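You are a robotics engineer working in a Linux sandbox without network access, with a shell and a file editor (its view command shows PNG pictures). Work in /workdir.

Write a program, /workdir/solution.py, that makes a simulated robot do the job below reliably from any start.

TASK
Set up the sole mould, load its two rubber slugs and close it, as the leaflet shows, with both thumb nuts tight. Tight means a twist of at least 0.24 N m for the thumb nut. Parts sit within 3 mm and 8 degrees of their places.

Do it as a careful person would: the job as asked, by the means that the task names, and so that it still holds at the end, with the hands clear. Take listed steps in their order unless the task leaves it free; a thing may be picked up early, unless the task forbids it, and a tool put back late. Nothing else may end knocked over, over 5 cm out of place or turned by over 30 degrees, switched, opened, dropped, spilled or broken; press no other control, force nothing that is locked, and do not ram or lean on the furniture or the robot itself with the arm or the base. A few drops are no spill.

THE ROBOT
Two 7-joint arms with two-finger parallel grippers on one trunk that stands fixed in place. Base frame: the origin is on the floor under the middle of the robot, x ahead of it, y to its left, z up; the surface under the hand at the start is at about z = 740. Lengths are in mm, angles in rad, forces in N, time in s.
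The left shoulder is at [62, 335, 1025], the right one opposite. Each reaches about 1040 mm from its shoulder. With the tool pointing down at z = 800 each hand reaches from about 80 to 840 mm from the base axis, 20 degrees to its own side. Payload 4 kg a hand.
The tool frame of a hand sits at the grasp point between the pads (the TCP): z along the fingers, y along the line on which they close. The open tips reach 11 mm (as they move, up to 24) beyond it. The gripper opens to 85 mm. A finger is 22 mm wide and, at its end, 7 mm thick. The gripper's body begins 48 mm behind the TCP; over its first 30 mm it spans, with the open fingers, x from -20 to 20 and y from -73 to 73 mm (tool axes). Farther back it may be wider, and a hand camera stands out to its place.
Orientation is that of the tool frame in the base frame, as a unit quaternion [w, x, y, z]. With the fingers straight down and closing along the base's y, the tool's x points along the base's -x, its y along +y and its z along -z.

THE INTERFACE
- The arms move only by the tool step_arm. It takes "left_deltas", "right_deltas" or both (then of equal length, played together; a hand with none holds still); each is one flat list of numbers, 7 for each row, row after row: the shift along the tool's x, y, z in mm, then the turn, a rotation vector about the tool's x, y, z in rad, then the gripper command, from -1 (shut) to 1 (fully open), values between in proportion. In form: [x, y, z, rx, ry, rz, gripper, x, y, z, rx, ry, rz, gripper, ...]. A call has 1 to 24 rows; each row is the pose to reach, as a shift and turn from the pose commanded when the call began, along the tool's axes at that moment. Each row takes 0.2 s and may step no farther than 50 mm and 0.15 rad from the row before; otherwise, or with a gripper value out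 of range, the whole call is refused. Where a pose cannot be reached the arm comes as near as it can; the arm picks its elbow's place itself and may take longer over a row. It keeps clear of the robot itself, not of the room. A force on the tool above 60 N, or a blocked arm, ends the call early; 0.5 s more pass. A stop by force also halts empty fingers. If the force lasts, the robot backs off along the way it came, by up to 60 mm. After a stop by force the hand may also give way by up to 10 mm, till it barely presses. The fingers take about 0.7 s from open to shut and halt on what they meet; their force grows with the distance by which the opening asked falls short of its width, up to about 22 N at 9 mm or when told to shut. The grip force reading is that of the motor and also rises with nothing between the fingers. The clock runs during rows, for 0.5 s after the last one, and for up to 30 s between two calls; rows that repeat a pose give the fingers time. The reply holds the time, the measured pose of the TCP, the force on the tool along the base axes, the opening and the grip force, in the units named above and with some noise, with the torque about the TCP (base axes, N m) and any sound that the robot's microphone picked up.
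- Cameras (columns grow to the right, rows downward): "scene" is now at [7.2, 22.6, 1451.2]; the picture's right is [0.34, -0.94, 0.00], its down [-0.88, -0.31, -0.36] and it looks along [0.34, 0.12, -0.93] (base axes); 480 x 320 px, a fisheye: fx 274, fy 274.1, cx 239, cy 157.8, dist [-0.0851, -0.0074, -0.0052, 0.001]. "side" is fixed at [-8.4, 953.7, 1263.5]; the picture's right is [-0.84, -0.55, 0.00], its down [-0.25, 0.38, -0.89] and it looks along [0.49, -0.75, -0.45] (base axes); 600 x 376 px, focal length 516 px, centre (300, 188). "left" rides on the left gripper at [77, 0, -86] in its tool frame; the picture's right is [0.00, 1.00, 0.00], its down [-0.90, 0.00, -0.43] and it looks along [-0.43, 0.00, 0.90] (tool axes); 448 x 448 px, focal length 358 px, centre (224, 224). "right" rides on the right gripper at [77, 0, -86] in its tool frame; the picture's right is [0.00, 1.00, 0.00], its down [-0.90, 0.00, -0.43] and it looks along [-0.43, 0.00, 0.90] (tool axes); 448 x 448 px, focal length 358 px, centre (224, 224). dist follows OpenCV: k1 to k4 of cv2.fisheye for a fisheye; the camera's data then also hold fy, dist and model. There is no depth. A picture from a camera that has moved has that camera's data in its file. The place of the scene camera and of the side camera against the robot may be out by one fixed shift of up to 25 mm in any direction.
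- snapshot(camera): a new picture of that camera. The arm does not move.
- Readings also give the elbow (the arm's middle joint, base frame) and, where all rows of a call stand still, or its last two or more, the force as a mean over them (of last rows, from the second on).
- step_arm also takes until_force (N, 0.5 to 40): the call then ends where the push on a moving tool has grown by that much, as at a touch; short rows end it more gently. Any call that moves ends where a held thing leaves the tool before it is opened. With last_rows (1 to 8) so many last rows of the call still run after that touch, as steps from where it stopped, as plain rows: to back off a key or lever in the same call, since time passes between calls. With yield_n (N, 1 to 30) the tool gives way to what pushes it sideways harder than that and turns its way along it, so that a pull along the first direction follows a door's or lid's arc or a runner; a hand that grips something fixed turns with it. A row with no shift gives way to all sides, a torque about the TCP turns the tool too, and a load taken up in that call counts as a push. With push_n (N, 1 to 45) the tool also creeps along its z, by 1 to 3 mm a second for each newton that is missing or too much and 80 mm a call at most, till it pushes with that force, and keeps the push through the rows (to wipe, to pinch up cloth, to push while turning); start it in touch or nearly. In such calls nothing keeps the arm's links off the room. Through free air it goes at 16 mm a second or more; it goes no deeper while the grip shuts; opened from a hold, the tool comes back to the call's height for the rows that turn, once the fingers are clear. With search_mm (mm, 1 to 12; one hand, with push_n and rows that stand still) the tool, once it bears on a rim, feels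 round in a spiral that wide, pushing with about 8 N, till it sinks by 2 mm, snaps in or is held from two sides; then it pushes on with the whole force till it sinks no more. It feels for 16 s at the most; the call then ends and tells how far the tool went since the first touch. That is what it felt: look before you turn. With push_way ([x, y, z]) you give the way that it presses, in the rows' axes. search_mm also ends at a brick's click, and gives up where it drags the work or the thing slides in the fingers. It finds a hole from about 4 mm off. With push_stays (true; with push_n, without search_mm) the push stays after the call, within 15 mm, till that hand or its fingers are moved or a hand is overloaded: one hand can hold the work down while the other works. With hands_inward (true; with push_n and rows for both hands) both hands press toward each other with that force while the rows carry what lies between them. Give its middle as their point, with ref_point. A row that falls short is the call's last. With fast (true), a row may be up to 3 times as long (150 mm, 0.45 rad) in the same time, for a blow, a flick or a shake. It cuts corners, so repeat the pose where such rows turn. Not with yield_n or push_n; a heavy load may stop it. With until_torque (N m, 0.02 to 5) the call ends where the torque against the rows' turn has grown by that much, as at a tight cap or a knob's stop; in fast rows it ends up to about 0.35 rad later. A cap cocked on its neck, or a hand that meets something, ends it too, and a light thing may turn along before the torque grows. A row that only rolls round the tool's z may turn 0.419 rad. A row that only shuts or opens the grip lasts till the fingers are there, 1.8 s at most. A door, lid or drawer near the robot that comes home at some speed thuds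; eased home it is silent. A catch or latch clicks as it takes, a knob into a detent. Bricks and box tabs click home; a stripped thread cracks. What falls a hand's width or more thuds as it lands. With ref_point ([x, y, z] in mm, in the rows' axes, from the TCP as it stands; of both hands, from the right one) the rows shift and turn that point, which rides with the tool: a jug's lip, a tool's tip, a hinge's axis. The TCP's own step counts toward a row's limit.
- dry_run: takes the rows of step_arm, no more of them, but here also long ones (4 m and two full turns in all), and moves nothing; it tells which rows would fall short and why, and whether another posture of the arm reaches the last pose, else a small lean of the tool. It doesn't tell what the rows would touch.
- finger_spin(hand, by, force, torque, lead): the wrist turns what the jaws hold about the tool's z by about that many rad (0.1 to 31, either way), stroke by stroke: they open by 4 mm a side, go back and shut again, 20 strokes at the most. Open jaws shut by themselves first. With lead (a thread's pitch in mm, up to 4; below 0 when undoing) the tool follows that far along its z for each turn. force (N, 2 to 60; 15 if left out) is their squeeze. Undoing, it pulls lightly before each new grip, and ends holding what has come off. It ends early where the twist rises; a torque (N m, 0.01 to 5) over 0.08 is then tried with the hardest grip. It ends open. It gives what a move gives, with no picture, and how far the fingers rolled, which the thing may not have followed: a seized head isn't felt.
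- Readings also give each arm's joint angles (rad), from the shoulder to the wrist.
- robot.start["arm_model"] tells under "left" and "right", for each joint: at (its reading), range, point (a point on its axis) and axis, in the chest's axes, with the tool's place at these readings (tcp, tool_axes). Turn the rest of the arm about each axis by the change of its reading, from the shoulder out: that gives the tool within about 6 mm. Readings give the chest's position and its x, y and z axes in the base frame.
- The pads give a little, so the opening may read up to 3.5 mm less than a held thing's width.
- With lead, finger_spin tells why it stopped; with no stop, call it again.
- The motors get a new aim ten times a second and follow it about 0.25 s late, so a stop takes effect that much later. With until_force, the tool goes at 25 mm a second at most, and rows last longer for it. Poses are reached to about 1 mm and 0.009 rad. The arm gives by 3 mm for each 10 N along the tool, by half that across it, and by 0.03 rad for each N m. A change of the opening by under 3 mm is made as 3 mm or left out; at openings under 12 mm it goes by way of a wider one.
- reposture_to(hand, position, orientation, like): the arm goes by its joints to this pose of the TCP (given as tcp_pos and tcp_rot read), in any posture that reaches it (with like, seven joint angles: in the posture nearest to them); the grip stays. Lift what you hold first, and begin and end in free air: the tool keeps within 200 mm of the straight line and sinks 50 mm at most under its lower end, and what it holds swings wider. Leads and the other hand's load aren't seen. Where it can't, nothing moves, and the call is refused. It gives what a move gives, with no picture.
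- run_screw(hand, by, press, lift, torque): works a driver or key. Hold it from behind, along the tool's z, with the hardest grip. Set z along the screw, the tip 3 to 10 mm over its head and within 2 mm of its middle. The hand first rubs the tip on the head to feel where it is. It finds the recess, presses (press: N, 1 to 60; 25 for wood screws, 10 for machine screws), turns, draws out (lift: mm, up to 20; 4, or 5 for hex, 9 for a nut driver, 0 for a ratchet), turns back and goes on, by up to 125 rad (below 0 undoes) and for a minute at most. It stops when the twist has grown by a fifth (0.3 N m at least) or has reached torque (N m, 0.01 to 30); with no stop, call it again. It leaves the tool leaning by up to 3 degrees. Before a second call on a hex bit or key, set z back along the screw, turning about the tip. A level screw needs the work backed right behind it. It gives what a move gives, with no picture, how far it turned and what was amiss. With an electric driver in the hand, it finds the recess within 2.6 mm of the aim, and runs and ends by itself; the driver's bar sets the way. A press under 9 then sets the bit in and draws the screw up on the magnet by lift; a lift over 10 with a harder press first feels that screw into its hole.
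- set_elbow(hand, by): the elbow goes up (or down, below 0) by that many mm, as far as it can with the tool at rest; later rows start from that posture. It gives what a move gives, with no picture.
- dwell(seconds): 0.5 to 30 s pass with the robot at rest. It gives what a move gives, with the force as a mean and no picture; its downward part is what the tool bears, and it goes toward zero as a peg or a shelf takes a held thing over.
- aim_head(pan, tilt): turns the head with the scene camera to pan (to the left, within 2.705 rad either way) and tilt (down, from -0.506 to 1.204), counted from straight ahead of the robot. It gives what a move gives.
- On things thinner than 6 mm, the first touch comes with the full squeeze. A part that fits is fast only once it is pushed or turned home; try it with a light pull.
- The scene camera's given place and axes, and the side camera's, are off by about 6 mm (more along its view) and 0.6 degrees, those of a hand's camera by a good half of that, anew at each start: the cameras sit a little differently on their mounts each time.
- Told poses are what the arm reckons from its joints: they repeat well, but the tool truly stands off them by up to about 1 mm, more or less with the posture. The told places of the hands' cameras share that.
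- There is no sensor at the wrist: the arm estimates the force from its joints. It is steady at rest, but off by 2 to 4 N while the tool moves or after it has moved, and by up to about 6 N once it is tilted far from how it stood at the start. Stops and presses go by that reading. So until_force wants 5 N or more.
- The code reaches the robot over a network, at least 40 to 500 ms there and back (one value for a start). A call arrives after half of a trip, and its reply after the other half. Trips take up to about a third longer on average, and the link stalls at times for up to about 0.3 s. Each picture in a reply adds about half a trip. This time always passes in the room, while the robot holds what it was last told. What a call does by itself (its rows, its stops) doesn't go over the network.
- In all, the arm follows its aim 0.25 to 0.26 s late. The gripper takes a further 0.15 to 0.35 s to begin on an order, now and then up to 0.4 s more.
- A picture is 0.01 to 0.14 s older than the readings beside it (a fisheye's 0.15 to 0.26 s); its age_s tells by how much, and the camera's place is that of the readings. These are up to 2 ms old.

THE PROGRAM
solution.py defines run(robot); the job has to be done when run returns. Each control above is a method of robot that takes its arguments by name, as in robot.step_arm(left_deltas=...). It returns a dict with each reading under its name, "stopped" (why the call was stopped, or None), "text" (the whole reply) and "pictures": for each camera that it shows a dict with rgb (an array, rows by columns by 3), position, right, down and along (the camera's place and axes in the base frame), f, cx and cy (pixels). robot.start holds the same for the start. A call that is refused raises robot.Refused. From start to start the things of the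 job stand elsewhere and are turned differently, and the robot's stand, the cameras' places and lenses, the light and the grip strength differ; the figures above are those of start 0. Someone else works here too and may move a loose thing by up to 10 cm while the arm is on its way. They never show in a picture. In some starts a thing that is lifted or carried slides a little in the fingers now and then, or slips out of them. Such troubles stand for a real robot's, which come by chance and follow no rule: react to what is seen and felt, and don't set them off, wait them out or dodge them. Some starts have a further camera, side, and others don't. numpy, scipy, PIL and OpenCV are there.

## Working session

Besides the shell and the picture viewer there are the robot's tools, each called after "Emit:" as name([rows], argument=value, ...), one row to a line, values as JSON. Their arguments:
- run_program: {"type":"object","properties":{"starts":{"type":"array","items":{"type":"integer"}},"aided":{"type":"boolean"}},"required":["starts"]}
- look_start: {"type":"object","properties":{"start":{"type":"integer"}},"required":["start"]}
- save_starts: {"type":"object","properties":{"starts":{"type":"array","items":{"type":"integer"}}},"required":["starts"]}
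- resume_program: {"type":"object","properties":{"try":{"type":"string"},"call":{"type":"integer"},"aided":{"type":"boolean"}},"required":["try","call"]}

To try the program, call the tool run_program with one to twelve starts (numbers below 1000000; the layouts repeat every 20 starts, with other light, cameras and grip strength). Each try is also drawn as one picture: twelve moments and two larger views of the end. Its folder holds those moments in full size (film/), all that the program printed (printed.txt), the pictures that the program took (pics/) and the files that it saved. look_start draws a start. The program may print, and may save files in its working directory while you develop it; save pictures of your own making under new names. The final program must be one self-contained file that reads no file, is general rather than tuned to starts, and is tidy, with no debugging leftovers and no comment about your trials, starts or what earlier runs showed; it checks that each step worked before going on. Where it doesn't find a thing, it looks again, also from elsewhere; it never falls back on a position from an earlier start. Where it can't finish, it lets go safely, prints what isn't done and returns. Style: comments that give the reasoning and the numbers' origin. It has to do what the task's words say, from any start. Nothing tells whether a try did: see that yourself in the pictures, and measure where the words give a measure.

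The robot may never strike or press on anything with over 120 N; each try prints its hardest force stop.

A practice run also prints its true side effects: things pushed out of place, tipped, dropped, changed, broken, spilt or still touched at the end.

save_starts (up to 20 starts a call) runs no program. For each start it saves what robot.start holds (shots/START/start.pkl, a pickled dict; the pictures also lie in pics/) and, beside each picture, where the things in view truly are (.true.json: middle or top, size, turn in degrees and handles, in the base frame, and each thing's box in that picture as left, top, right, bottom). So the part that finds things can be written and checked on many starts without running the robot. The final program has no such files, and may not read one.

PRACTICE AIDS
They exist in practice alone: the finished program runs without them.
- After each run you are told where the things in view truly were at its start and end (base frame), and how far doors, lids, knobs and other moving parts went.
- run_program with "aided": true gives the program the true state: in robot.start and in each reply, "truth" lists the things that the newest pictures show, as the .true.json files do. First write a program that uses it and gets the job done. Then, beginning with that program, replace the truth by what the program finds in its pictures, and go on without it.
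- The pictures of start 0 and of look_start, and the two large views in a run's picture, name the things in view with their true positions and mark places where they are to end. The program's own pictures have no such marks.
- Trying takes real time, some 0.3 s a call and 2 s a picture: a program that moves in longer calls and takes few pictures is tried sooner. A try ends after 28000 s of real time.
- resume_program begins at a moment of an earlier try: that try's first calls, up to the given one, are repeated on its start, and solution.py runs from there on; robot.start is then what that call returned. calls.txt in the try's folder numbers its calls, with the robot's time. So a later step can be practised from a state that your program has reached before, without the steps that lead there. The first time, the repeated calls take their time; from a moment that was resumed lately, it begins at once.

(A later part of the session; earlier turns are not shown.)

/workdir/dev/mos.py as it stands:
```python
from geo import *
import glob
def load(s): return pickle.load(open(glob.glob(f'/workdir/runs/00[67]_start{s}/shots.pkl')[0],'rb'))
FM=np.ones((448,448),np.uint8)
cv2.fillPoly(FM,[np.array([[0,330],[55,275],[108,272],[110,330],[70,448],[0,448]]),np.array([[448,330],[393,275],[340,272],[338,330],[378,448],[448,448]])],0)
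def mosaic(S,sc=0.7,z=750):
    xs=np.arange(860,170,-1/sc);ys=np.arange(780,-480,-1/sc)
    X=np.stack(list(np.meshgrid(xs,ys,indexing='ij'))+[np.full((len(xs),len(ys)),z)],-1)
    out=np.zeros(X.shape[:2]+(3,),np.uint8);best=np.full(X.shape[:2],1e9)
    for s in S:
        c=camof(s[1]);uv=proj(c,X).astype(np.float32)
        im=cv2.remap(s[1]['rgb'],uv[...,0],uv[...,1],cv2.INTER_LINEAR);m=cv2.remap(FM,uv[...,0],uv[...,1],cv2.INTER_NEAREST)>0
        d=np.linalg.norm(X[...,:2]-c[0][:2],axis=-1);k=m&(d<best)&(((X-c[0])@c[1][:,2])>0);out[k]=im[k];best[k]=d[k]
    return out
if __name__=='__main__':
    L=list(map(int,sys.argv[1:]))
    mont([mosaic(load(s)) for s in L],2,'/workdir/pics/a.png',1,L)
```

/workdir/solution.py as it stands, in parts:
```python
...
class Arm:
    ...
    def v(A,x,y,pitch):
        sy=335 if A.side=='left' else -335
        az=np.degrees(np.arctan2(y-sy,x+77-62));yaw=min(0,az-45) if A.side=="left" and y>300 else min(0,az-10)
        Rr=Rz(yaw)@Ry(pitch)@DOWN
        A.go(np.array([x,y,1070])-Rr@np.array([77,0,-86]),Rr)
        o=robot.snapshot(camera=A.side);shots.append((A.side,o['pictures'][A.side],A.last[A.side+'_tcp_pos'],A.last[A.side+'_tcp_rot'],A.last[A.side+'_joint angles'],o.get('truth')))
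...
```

View /workdir/pics/a.png

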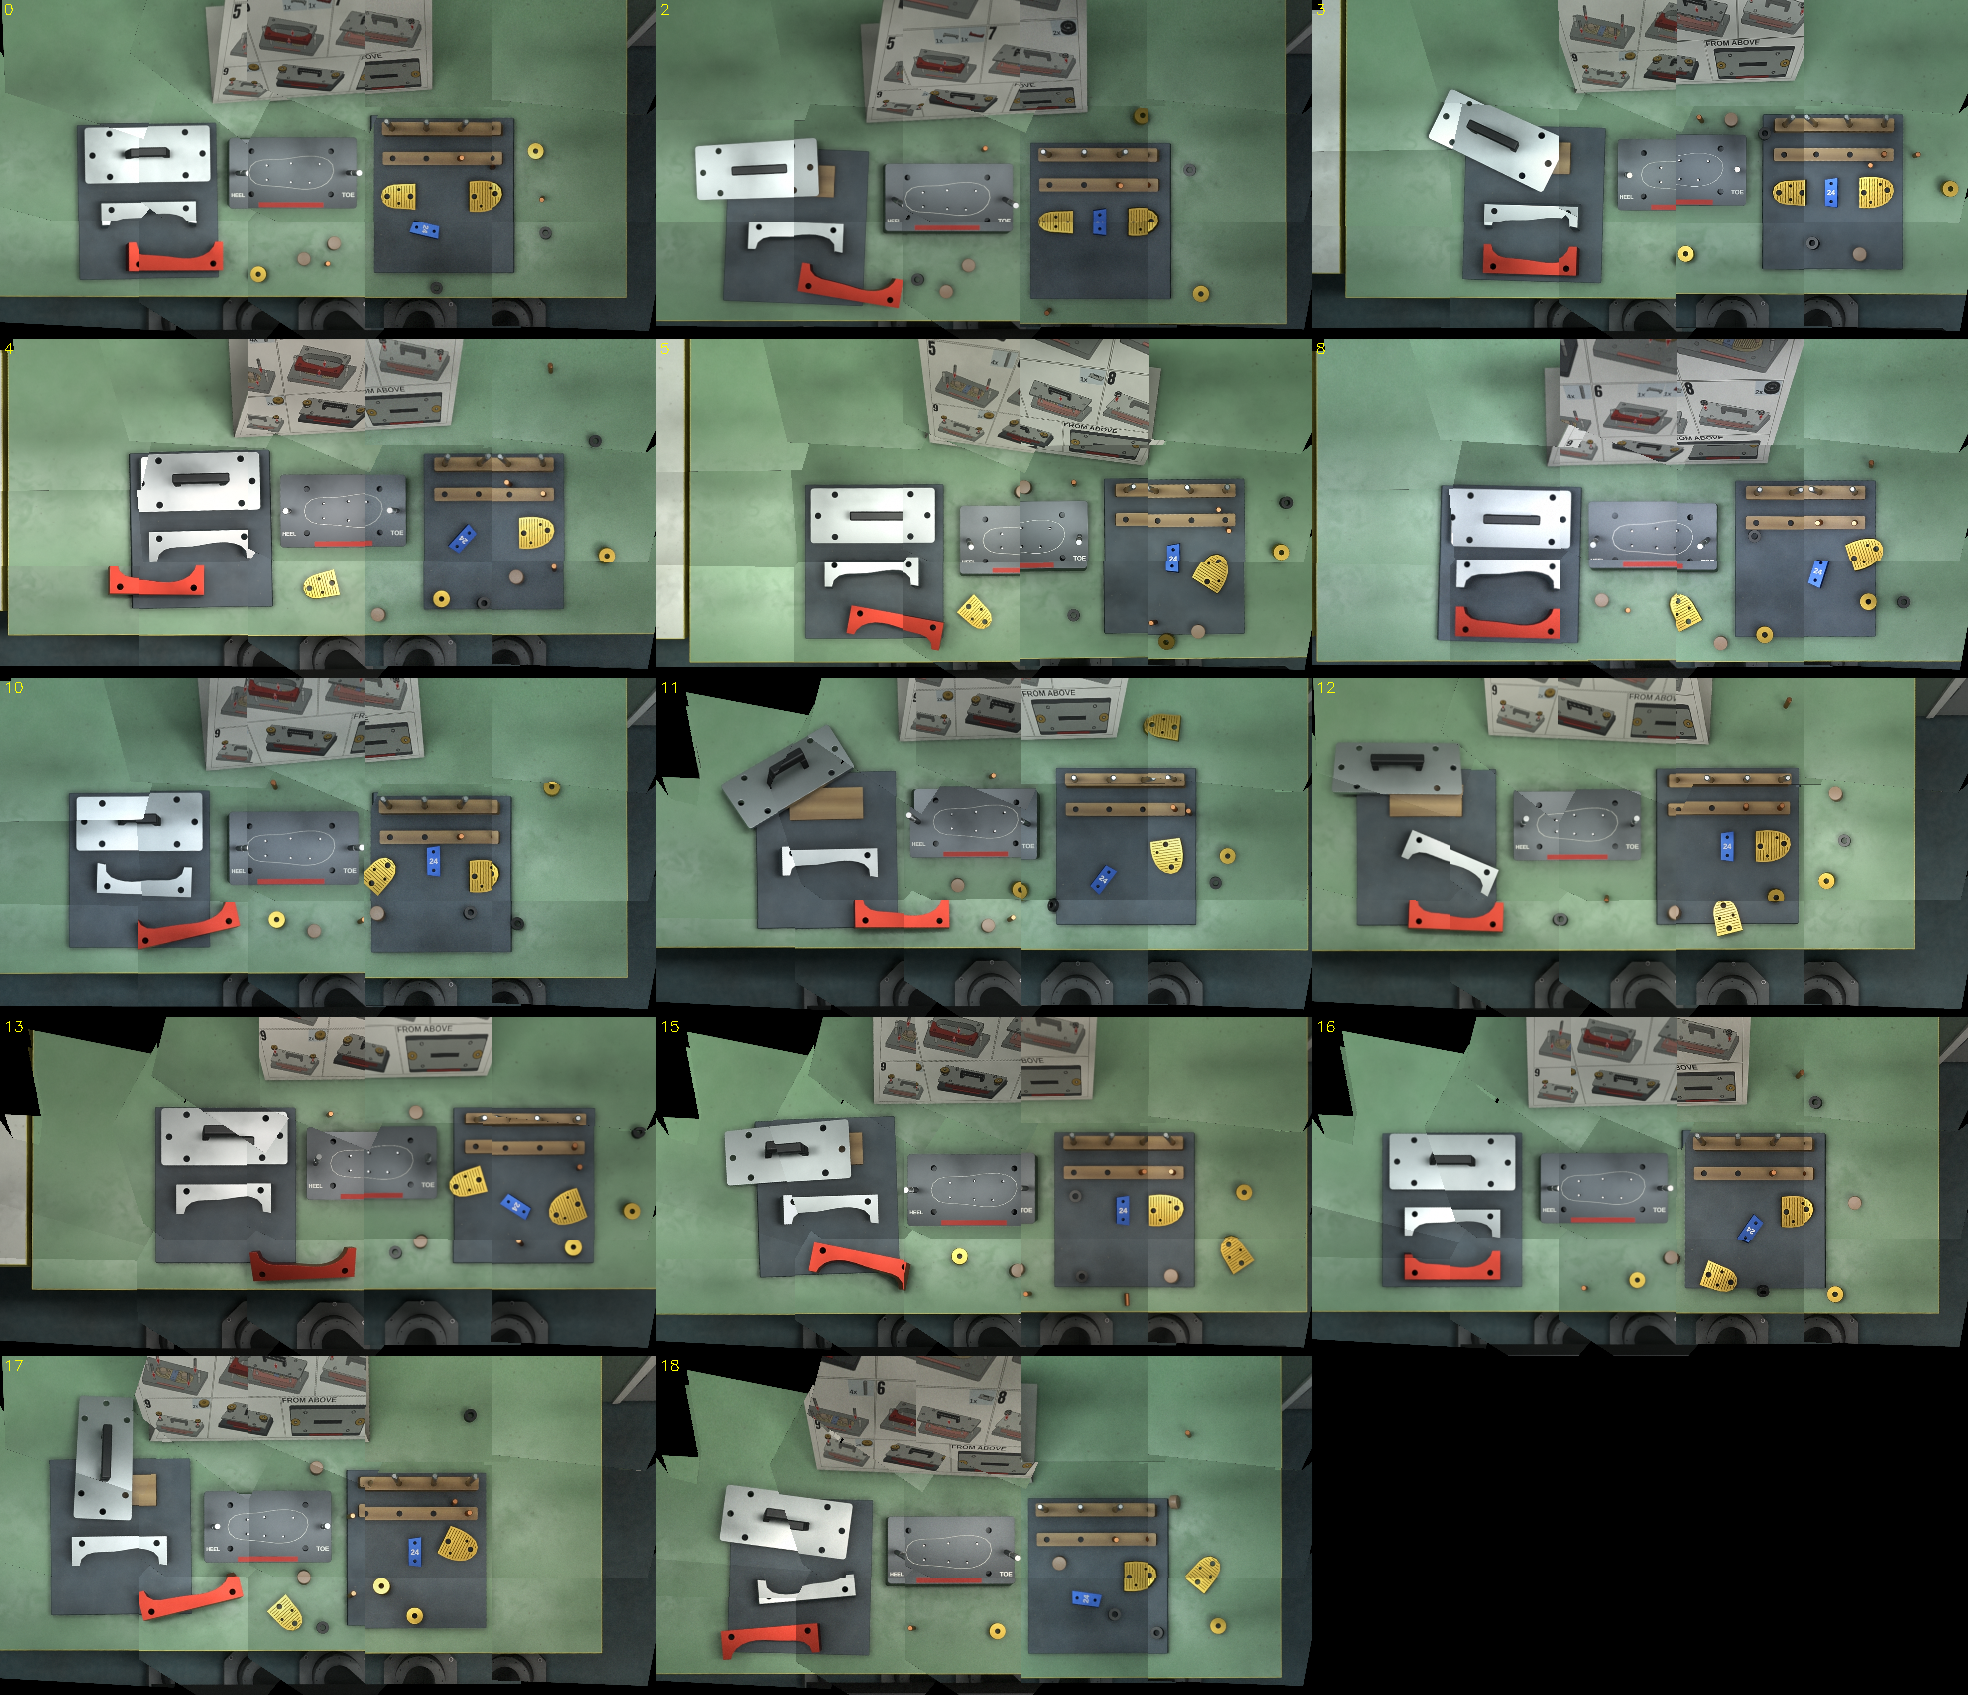

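```bash
cd /workdir
mkdir -p src; cat > src/a_geom.py <<'E'
import itertools

import cv2
import numpy as np
from scipy import ndimage
from scipy.spatial.transform import Rotation

# ----------------------------------------------------------------------------
# Poses are 4 x 4 matrices. Lengths are in mm and angles in degrees.
# ----------------------------------------------------------------------------
UP = np.array([0.0, 0.0, 1.0])


def pose(p=(0, 0, 0), R=None):
    T = np.eye(4)
    T[:3, 3] = p
    if R is not None:
        T[:3, :3] = R
    return T


def shift(x=0.0, y=0.0, z=0.0):
    return pose((x, y, z))


def spin(vector):
    """Rotation matrix (or matrices) of a rotation vector given in degrees."""
    return Rotation.from_rotvec(np.radians(vector)).as_matrix()


def turn(x=0.0, y=0.0, z=0.0):
    return pose(R=spin([x, y, z]))


def rotvec(R):
    return np.degrees(Rotation.from_matrix(R).as_rotvec())


def inv(T):
    return pose(-T[:3, :3].T @ T[:3, 3], T[:3, :3].T)


def apply(T, points):
    return np.asarray(points, float) @ T[:3, :3].T + T[:3, 3]


def norm(v):
    return np.linalg.norm(v, axis=-1)


def unit(v):
    return v / np.maximum(norm(v), 1e-9)[..., None]


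def wrap(angle):
    return (angle + 180) % 360 - 180


def heading(v):
    return np.degrees(np.arctan2(v[1], v[0]))


def angle_between(a, b):
    return np.degrees(np.arctan2(norm(np.cross(a, b)), np.dot(a, b)))


def swing(a, b):
    """Rotation vector of the shortest turn that takes direction a to b."""
    return unit(np.cross(a, b)) * angle_between(a, b)


def lean(T):
    """Angle between a part's own z and the vertical."""
    return angle_between(T[:3, 2], UP)


def gap(A, B):
    """Distance and angle between two poses."""
    return norm(A[:3, 3] - B[:3, 3]), norm(rotvec(A[:3, :3].T @ B[:3, :3]))


def blend(A, B, s):
    R = A[:3, :3] @ spin(rotvec(A[:3, :3].T @ B[:3, :3]) * s)
    return pose(A[:3, 3] + (B[:3, 3] - A[:3, 3]) * s, R)


def raised(T, dz):
    return shift(z=dz) @ T


# Fingers down, camera on the robot's side of the hand.
DOWN = turn(y=180)


class Trouble(Exception):
    """A step did not work out; the caller looks again and tries anew."""
E
cat > dev/arm1.py <<'E'
def tip(w): return 24.3-57+np.sqrt(57**2-((w-12)/2)**2)
class Arm:
    def __init__(s,robot,side):
        s.robot=robot;s.side=side;s.read(robot.start);s.aim=s.T.copy();s.opening=85 if s.width>80 else (s.width if s.squeeze<5 else 0)
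        s.shoulder=np.array([62,335 if side=='left' else -335,1025.])
    def read(s,o):
        s.o=o;g=lambda k:np.array(o[s.side+'_'+k],float)
        s.T=pose(g('tcp_pos'),Rotation.from_quat(np.roll(g('tcp_rot'),-1)).as_matrix());s.width=float(g('gripper_width'));s.squeeze=float(g('gripper_force'))
        s.force=g('contact_force');s.q=g('joint angles');s.elbow=g('elbow');s.torque=g('wrist_torque')
    def roll(s,T):
        z=T[:3,2];v=T[:3,3]-309.4*z-s.shoulder;d=min(norm(v),734.);e=unit(v);a=(421**2-314.4**2+d*d)/(2*d)
        E=a*e+np.sqrt(421**2-a*a)*unit(UP-e*e[2]);f=unit(v-E);u=unit(f-z*(f@z))
        return np.degrees(np.arctan2(np.cross(u,T[:3,0])@-z,u@T[:3,0])),E+s.shoulder
    def send(s,poses,**kw):
        for i in range(0,len(poses),20):
            rows=[];ch=poses[i:i+20]
            for P in ch:
                D=inv(s.aim)@P;rows+=[*D[:3,3],*np.radians(rotvec(D[:3,:3])),s.opening/42.5-1]
            o=s.robot.step_arm(**{s.side+'_deltas':[float(x) for x in rows]},**kw);s.read(o)
            short=[v for k,v in o.items() if 'reach' in k]
            if short: print('SHORT',short)
            if o['stopped'] or short or kw.get('push_n') or kw.get('yield_n'): s.aim=s.T.copy();return o
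            s.aim=ch[-1].copy()
        return o
    def line(s,T,step=45,hold=0,**kw):
        d,a=gap(s.aim,T);n=int(max(1,np.ceil(max(d/step,a/8))))
        return s.send([blend(s.aim,T,i/n) for i in range(1,n+1)]+[T]*hold,**kw)
    def across(s,T):
        def split(T):
            t=swing(-UP,T[:3,2]);return t,heading(spin(-t)@T[:3,0])
        A=s.aim;(ta,ya),(tb,yb)=split(A),split(T)
        ra=np.degrees(s.q[6])*(-1 if s.side=='left' else 1)
        want=heading(T[:3,3]-s.shoulder)-heading(A[:3,3]-s.shoulder)+s.roll(T)[0]-ra
        dy=want+wrap(yb-ya-want)
        n=int(np.ceil(max(1,gap(A,T)[0]/40,(abs(dy)+norm(tb-ta))/8)))
        return s.send([pose(A[:3,3]+(T[:3,3]-A[:3,3])*u,spin(ta+(tb-ta)*u)@spin([0,0,ya+dy*u+180])@DOWN[:3,:3]) for u in np.arange(1,n+1)/n])
    def travel(s,T,z=890):
        if s.aim[2,3]<z-1:s.line(raised(s.aim,z-s.aim[2,3]))
        s.across(raised(T,max(0,z-T[2,3])))
        if norm(s.roll(s.T)[1]-s.elbow)>60:
            e=s.elbow;o=s.robot.set_elbow(hand=s.side,by=200);s.read(o);print('elbow',e,s.elbow,s.roll(s.T)[1].round(),gap(s.T,s.aim),o['time_s'])
        s.line(T,hold=1)
        for k in range(2):
            if gap(s.T,T)[0]>0.9 or gap(s.T,T)[1]>0.6: s.aim=s.T.copy();s.line(T,hold=1)
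    def grip(s,w): s.opening=w;return s.send([s.aim])
    def snap(s): return s.robot.snapshot(camera=s.side)['pictures'][s.side]
    def st(s,tag): print(tag,s.o['time_s'],s.T[:3,3],'F',s.force,'M',s.torque,'w',s.width,s.squeeze,(s.o['stopped'] or '')[:70],[(k,v) for k,v in s.o.items() if 'sound' in k or 'heard' in k])
E
cat > dev/e5.py <<'E'
import pickle
BASE=pose((491.05,219.6,763))@turn(z=-90)
def run(robot):
    np.set_printoptions(suppress=True,linewidth=200,precision=1)
    L=Arm(robot,'left');R=Arm(robot,'right');shots=[]
    def snap(tag,A=L): shots.append((tag,A.side,A.snap(),A.T.copy(),A.width));pickle.dump(shots,open('shots.pkl','wb'))
    def truth(n):
        t=robot.snapshot(camera='side').get('truth') or []
        print('   truth',[(x['centre'],x['yaw'],x['tilt']) for x in t if n in x['name'] and abs(x['centre'][0]-491)<60 and abs(x['centre'][1]-220)<125])
    # pictures of the right hand from the left one
    R.travel(pose((420,-60,950))@turn(z=-90)@DOWN)
    for yaw in (-90,-180):
        R.travel(pose((420,-60,950))@turn(z=yaw)@DOWN)
        L.travel(pose((420,230,990))@turn(z=-90)@turn(y=-55)@DOWN);snap('hand');shots.append(('righthand',R.T.copy()))
    R.travel(pose((300,-550,1000))@turn(z=-90)@DOWN)
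    def move(name,P,Q,gx,gy,gyaw,w,tipz,op,clear=12):
        # P,Q: poses of the part (origin at its foot) at pick and place
        G=shift(gx,gy,tipz+tip(w))@turn(z=gyaw)@DOWN
        L.grip(w+op);L.travel(raised(P@G,45));snap(name+' above');L.line(P@G,step=15,hold=1);L.grip(0);L.st(name+' grip')
        L.line(raised(P@G,30),step=15);snap(name+' lifted');L.st(' lifted')
        L.travel(raised(Q@G,clear),900);snap(name+' hover');L.st(' hover');print('   err',L.T[:3,3]-raised(Q@G,clear)[:3,3])
        L.line(raised(Q@G,-3),step=2.5,until_force=8);L.st(' down');print('   left',L.T[:3,3]-(Q@G)[:3,3])
        L.grip(w+8);L.line(raised(L.aim,60));snap(name+' done');truth(name)
    move('size',pose((383,-36,749))@turn(z=167),BASE,0,0,90,23,2,14)
    move('heel',pose((447,-30,749))@turn(z=-90),BASE,-42,0,0,46.5,2,14)
    move('toe',pose((448,-108,749))@turn(z=-90),BASE,38,0,0,59,2,14)
    for p,h in (((315,152,740),(-66,0)),((520,-102,749),(-22,0)),((503,-166,749),(21,0)),((442,-261,740),(65,5))):
        move('core',pose(p)@turn(z=-90),BASE@shift(*h),0,0,0,10,14,16,16)
    for p,h in (((325,196,740),(-44,0,10)),((356,138,740),(43,2.5,10))):
        move('slug',pose(p)@turn(z=-90),BASE@shift(*h),0,0,0,27,3,12,20)
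    for p,h in (((575,26,749),(-74,40)),((575,-38,749),(-74,-40)),((575,-102,749),(74,40)),((575,-166,749),(74,-40))):
        move('guide',pose(p)@turn(z=-90),BASE@shift(*h,-18),0,0,0,10,40,16,24)
E
cat src/a_geom.py dev/arm1.py dev/e5.py > solution.py
```

```text
(no output)
```

Emit:
run_program(starts=[0], aided=true)

```text
start 0: the program ran to its end; ended at 309 s after 280 calls; force stops 0; side effects: none; picture: runs/008_start0/film.png
truly, at the start (base frame, mm): guide pin middle [575.0, 26.0, 778.0], turned -90.0 degrees; guide pin middle [575.0, -38.0, 778.0], turned -90.0 degrees; guide pin middle [575.0, -102.0, 778.0], turned -90.0 degrees; guide pin middle [575.0, -166.0, 778.0], turned -90.0 degrees; core pin middle [315.0, 152.0, 752.0], turned 12.0 degrees; core pin middle [442.0, -261.0, 752.0], turned 88.0 degrees; core pin middle [520.0, -102.0, 761.0], turned -90.0 degrees; core pin middle [503.0, -166.0, 761.0], turned 116.0 degrees; heel tread plate middle [447.0, 15.0, 754.0], turned -90.0 degrees; size insert middle [383.0, -36.0, 754.0], turned 167.0 degrees; toe tread plate middle [448.0, -153.0, 754.0], turned -90.0 degrees; rubber slug middle [325.0, 196.0, 747.0], turned -110.0 degrees; rubber slug middle [356.0, 138.0, 747.0], turned -167.0 degrees; red cavity half middle [328.0, 447.0, 762.0], turned -90.0 degrees; silver cavity half middle [412.0, 496.0, 762.0], turned -89.0 degrees; mould lid middle [525.0, 498.0, 778.0], turned -89.0 degrees
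truly, at the end (base frame, mm): guide pin middle [530.0, 294.0, 777.0], turned -90.0 degrees; guide pin middle [450.0, 294.0, 777.0], turned -79.0 degrees; guide pin middle [530.0, 146.0, 777.0], turned -92.0 degrees; guide pin middle [450.0, 146.0, 777.0], turned -79.0 degrees; core pin middle [490.0, 285.0, 776.0], turned 12.0 degrees; core pin middle [487.0, 154.0, 779.0], turned 89.0 degrees; core pin middle [491.0, 242.0, 776.0], turned -80.0 degrees; core pin middle [490.0, 199.0, 776.0], turned 123.0 degrees; heel tread plate middle [490.0, 265.0, 769.0], turned -89.0 degrees; size insert middle [490.0, 220.0, 769.0], turned -90.0 degrees; toe tread plate middle [490.0, 175.0, 769.0], turned -91.0 degrees; rubber slug middle [491.0, 264.0, 781.0], turned -117.0 degrees; rubber slug middle [495.0, 176.0, 781.0], turned -167.0 degrees; red cavity half middle [328.0, 447.0, 762.0], turned -90.0 degrees; silver cavity half middle [412.0, 496.0, 762.0], turned -89.0 degrees; mould lid middle [525.0, 498.0, 778.0], turned -89.0 degrees
2  1. ]
   truth [([491.0, 264.0, 781.0], -117.0, 0), ([495.0, 176.0, 781.0], -167.0, 0)]
guide grip 232.6 [574.7  25.8 812.9] F [-1.3 -1.   0.7] M [ 0.1 -0.2  0.1] w 9.9 21.5  []
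 lifted 233.6 [575.   25.9 844.1] F [-2.2 -0.7 -1.1] M [-0.1 -0.4 -0.1] w 9.9 21.7  []
 hover 238.0 [530.8 293.2 833.3] F [-1.  -0.5 -0.8] M [-0.1 -0.2 -0. ] w 9.9 22.1  []
   err [-0.2 -0.4  0. ]
 down 241.0 [530.4 293.6 811.8] F [-2.2 -0.7  0.8] M [ 0.1 -0.3  0.1] w 9.9 21.5 stopped in row 11 (left hand): the force on the tool changed by as muc []
   left [-0.6  0.   2.5]
   truth [([530.0, 294.0, 777.0], -90.0, 0)]
guide grip 253.6 [574.2 -37.6 813.1] F [-0.8  0.  -0.2] M [ 0.1 -0.2  0.1] w 9.9 22.3  []
 lifted 254.5 [574.1 -38.1 842.7] F [-1.9 -1.2 -0.8] M [ 0.1 -0.3 -0.2] w 9.9 21.5  []
 hover 260.1 [450.7 293.  833.7] F [-2.2  0.  -0.1] M [-0.1 -0.4  0. ] w 9.9 21.7  []
   err [-0.4 -0.6  0.4]
 down 262.0 [450.6 293.4 826.7] F [-2.5 -0.5 -1.5] M [ 0.1 -0.5  0. ] w 9.9 21.5 stopped in row 6 (left hand): the force on the tool changed by as much []
   left [-0.4 -0.2 17.4]
   truth [([530.0, 294.0, 777.0], -90.0, 0), ([450.0, 294.0, 777.0], -79.0, 0)]
guide grip 273.7 [ 575.2 -102.   813.1] F [-1.  -1.5 -0.2] M [ 0.2 -0.1  0. ] w 9.9 21.8  []
 lifted 274.7 [ 575.2 -101.4  843.4] F [-0.9 -0.8 -1.6] M [ 0.  -0.2  0.1] w 9.9 21.6  []
 hover 280.0 [531.4 145.1 832.7] F [-2.1  0.  -0.2] M [ 0.  -0.3 -0.1] w 9.9 22.1  []
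   err [ 0.3 -0.5 -0.6]
 down 281.8 [531.1 145.4 826.8] F [-2.6  0.2  0.4] M [ 0.1 -0.3  0.1] w 9.9 22.3 stopped in row 5 (left hand): the force on the tool changed by as much []
   left [ 0.  -0.2 17.5]
   truth [([530.0, 294.0, 777.0], -90.0, 0), ([450.0, 294.0, 777.0], -79.0, 0), ([530.0, 146.0, 777.0], -92.0, 0)]
guide grip 294.7 [ 574.7 -166.3  813.2] F [-1.4  0.  -0.7] M [ 0.1 -0.1  0. ] w 9.9 22.0  []
 lifted 295.9 [ 574.5 -165.7  843. ] F [-1.7 -0.6 -0.3] M [-0.1 -0.4 -0.1] w 9.9 21.9  []
elbow [ 200.  186. 1395.] [ 208.2  206.1 1399. ] [ 229.  254. 1403.] (np.float64(0.7228416147400473), np.float64(0.3438255670294608)) 301.8
 hover 304.0 [451.1 145.3 833. ] F [-2.4 -0.6 -0.3] M [ 0.1 -0.4  0.1] w 9.7 21.6  []
   err [ 0.1 -0.3 -0.3]
 down 307.0 [450.4 145.9 812. ] F [-1.8  0.   0.9] M [ 0.  -0.3  0. ] w 9.7 21.7 stopped in row 11 (left hand): the force on the tool changed by as muc []
   left [-0.7  0.3  2.7]
   truth [([530.0, 294.0, 777.0], -90.0, 0), ([450.0, 294.0, 777.0], -79.0, 0), ([530.0, 146.0, 777.0], -92.0, 0), ([450.0, 146.0, 777.0], -79.0, 0)]
```

```bash
cd /workdir; grep -v -e '^ lifted' -e '^ hover' $(ls -d runs/*_start0 | tail -1)/printed.txt | cut -c1-200 | sed 's/stopped in row.*\[/STOP [/; s/M \[[^]]*\]//' | head -64
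```

```text
elbow [ 260.1  336.  1394.8] [ 247.   360.8 1400. ] [ 230.  404. 1405.] (np.float64(0.2449489742783619), np.float64(0.12430557835854052)) 11.3
elbow [ 165.8 -178.  1403.1] [ 186.1 -209.  1408. ] [ 200. -229. 1408.] (np.float64(0.282842712474613), np.float64(0.2806902870644504)) 17.0
elbow [ 165.   112.9 1370.1] [ 183.   131.  1374.8] [ 213.  160. 1377.] (np.float64(0.2449489742783387), np.float64(0.13646702576192582)) 29.4
size grip 35.2 [383.7 -35.8 774.4] F [-0.8  0.4  0. ]  w 23.9 22.4  []
elbow [ 292.1  408.  1367. ] [ 267.9  350.2 1390.1] [ 248.  286. 1399.] (np.float64(0.7826237921249446), np.float64(0.3241130095170385)) 46.8
   err [-0.2  0.5  0.6]
 down 51.0 [490.5 220.1 789.1] F [-1.9 -1.   5.4]  w 23.9 21.7  []
   left [-0.6  0.5  0.1]
   truth [([490.0, 220.0, 769.0], -90.0, 0)]
elbow [ 178.9   86.  1347. ] [ 233.1  164.9 1370.9] [ 246.  181. 1371.] (np.float64(1.4999999999999847), np.float64(0.19850818081259836)) 65.9
heel grip 71.2 [446.8  12.  773.3] F [-0.6  0.8 -0.2]  w 47.6 21.9  []
   err [-0.6  0.7 -0.2]
 down 80.7 [490.1 261.8 788.2] F [-0.5 -0.3 -1.4]  w 47.6 22.2 STOP []
   left [-0.9  0.2  1.6]
   truth [([490.0, 265.0, 769.0], -90.0, 0)]
toe grip 94.6 [ 447.2 -145.4  770.4] F [-1.3 -1.8 -0.6]  w 59.1 21.5  []
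   err [ 0.4  0.7 -0.2]
 down 102.4 [491.7 182.1 791.9] F [-1.8 -1.2 -2.6]  w 59.1 21.8 STOP []
   left [0.6 0.5 7.7]
   truth [([492.0, 175.0, 776.0], -90.0, 10)]
core grip 113.0 [314.8 151.6 778.9] F [-2.  0. -1.]  w 9.7 21.8  []
   err [-0.2 -0.2  0.4]
 down 120.7 [490.7 285.5 802.4] F [-2.  -1.5  1.2]  w 9.7 22.0 STOP []
   left [-0.4 -0.1  1.1]
   truth [([491.0, 285.0, 776.0], 12.0, 0)]
core grip 132.7 [ 520.1 -102.1  787.5] F [-2.3  0.  -1.8]  w 9.9 22.0  []
   err [ 0.3 -0.4 -0.6]
 down 141.0 [491.4 241.3 810.9] F [-2.8  1.2 -1.2]  w 9.9 21.6 STOP []
   left [ 0.3 -0.3  9.6]
   truth [([490.0, 285.0, 776.0], 12.0, 0), ([491.0, 242.0, 776.0], -80.0, 0)]
core grip 153.9 [ 503.  -165.8  787.7] F [-0.7 -0.8 -0.1]  w 9.9 21.7  []
   err [0.2 0.3 0. ]
 down 162.6 [490.5 198.2 811.4] F [-0.9 -0.7  1.3]  w 9.9 21.5 STOP []
   left [-0.6 -0.4 10.1]
   truth [([490.0, 285.0, 776.0], 12.0, 0), ([491.0, 242.0, 776.0], -80.0, 0), ([490.0, 199.0, 776.0], 123.0, 0)]
core grip 175.1 [ 442.  -261.1  778.7] F [-2.1 -0.4 -0.4]  w 9.9 22.2  []
   err [ 0.4 -0.2  0.4]
 down 184.2 [497.1 154.3 812.9] F [-2.8  0.6  0.1]  w 9.9 21.3 STOP []
   left [ 1.1 -0.3 11.6]
   truth [([490.0, 285.0, 776.0], 12.0, 0), ([487.0, 154.0, 779.0], 89.0, 89), ([491.0, 242.0, 776.0], -80.0, 0), ([490.0, 199.0, 776.0], 123.0, 0)]
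slug grip 195.2 [325.7 195.2 766.2] F [-2.9 -0.6  0.3]  w 26.0 21.9  []
   err [-0.4 -0.6 -0. ]
 down 203.9 [491.1 263.  798.4] F [-1.8 -0.8  3.2]  w 25.5 21.6  []
   left [ 0.1 -0.6 -1.4]
   truth [([491.0, 264.0, 781.0], -117.0, 0)]
slug grip 215.2 [356.  137.8 766.7] F [-2.3  0.2 -0.6]  w 26.0 21.8  []
   err [ 0.3  0.1 -0.5]
 down 222.9 [494.5 176.4 800.8] F [-0.6 -0.7  1.2]  w 26.0 21.7 STOP []
   left [ 0.9 -0.2  1. ]
   truth [([491.0, 264.0, 781.0], -117.0, 0), ([495.0, 176.0, 781.0], -167.0, 0)]
guide grip 232.6 [574.7  25.8 812.9] F [-1.3 -1.   0.7]  w 9.9 21.5  []
   err [-0.2 -0.4  0. ]
 down 241.0 [530.4 293.6 811.8] F [-2.2 -0.7  0.8]  w 9.9 21.5 STOP []
   left [-0.6  0.   2.5]
   truth [([530.0, 294.0, 777.0], -90.0, 0)]
guide grip 253.6 [574.2 -37.6 813.1] F [-0.8  0.  -0.2]  w 9.9 22.3  []
   err [-0.4 -0.6  0.4]
 down 262.0 [450.6 293.4 826.7] F [-2.5 -0.5 -1.5]  w 9.9 21.5 STOP []
   left [-0.4 -0.2 17.4]
   truth [([530.0, 294.0, 777.0], -90.0, 0), ([450.0, 294.0, 777.0], -79.0, 0)]
guide grip 273.7 [ 575.2 -102.   813.1] F [-1.  -1.5 -0.2]  w 9.9 21.8  []
   err [ 0.3 -0.5 -0.6]
 down 281.8 [531.1 145.4 826.8] F [-2.6  0.2  0.4]  w 9.9 22.3 STOP []
   left [ 0.  -0.2 17.5]
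```

```bash
cd /workdir && ls -la . src dev runs
```

```text
.:
total 48
drwxr-xr-x  8 agent agent 4096 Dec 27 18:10 .
drwxr-xr-x 22 root  root  4096 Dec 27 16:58 ..
drwxr-xr-x  2 agent agent 4096 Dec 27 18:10 dev
-rw-r--r--  1 agent agent  841 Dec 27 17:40 lay.py
drwxr-xr-x  2 agent agent 4096 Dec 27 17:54 pics
drwxr-xr-x 27 agent agent 4096 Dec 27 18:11 runs
drwxr-xr-x 22 agent agent 4096 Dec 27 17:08 shots
-rw-r--r--  1 agent agent 7483 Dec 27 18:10 solution.py
drwxr-xr-x  2 agent agent 4096 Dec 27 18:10 src
drwxr-xr-x  3 agent agent 4096 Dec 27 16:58 start0

dev:
total 68
drwxr-xr-x 2 agent agent 4096 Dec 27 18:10 .
drwxr-xr-x 8 agent agent 4096 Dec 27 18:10 ..
-rw-r--r-- 1 agent agent 3027 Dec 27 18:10 arm1.py
-rw-r--r-- 1 agent agent 1836 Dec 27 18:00 base0.py
-rw-r--r-- 1 agent agent  184 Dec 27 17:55 calL0.npy
-rw-r--r-- 1 agent agent  757 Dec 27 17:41 e1.py
-rw-r--r-- 1 agent agent 1390 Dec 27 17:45 e2.py
-rw-r--r-- 1 agent agent 1263 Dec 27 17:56 e3.py
-rw-r--r-- 1 agent agent  954 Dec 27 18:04 e4.py
-rw-r--r-- 1 agent agent 2325 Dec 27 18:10 e5.py
-rw-r--r-- 1 agent agent  218 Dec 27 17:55 g1.py
-rw-r--r-- 1 agent agent 1264 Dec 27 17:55 g2.py
-rw-r--r-- 1 agent agent  505 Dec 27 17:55 g3.py
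-rw-r--r-- 1 agent agent 3201 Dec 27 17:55 g4.py
-rw-r--r-- 1 agent agent 2452 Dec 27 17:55 geo.py
-rw-r--r-- 1 agent agent  625 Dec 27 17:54 mont.py
-rw-r--r-- 1 agent agent 1028 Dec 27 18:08 mos.py

runs:
total 108
drwxr-xr-x 27 agent agent 4096 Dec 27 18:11 .
drwxr-xr-x  8 agent agent 4096 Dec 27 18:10 ..
drwxr-xr-x  3 agent agent 4096 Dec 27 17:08 002_start1
drwxr-xr-x  4 agent agent 4096 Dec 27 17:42 003_start0
drwxr-xr-x  4 agent agent 4096 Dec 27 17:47 004_start0
drwxr-xr-x  4 agent agent 4096 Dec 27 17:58 005_start0
drwxr-xr-x  4 agent agent 4096 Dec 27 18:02 006_start1
drwxr-xr-x  4 agent agent 4096 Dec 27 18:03 006_start10
drwxr-xr-x  4 agent agent 4096 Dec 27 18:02 006_start2
drwxr-xr-x  4 agent agent 4096 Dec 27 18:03 006_start3
drwxr-xr-x  4 agent agent 4096 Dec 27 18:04 006_start4
drwxr-xr-x  4 agent agent 4096 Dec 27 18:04 006_start5
drwxr-xr-x  4 agent agent 4096 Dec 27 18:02 006_start6
drwxr-xr-x  4 agent agent 4096 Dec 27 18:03 006_start7
drwxr-xr-x  4 agent agent 4096 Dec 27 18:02 006_start8
drwxr-xr-x  4 agent agent 4096 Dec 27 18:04 006_start9
drwxr-xr-x  4 agent agent 4096 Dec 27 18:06 007_start0
drwxr-xr-x  4 agent agent 4096 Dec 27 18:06 007_start11
drwxr-xr-x  4 agent agent 4096 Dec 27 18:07 007_start12
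drwxr-xr-x  4 agent agent 4096 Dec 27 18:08 007_start13
drwxr-xr-x  4 agent agent 4096 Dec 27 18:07 007_start14
drwxr-xr-x  4 agent agent 4096 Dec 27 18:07 007_start15
drwxr-xr-x  4 agent agent 4096 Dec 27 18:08 007_start16
drwxr-xr-x  4 agent agent 4096 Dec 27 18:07 007_start17
drwxr-xr-x  4 agent agent 4096 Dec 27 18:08 007_start18
drwxr-xr-x  4 agent agent 4096 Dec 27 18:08 007_start19
drwxr-xr-x  4 agent agent 4096 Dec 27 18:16 008_start0

src:
total 12
drwxr-xr-x 2 agent agent 4096 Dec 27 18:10 .
drwxr-xr-x 8 agent agent 4096 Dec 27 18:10 ..
-rw-r--r-- 1 agent agent 2131 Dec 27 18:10 a_geom.py
```

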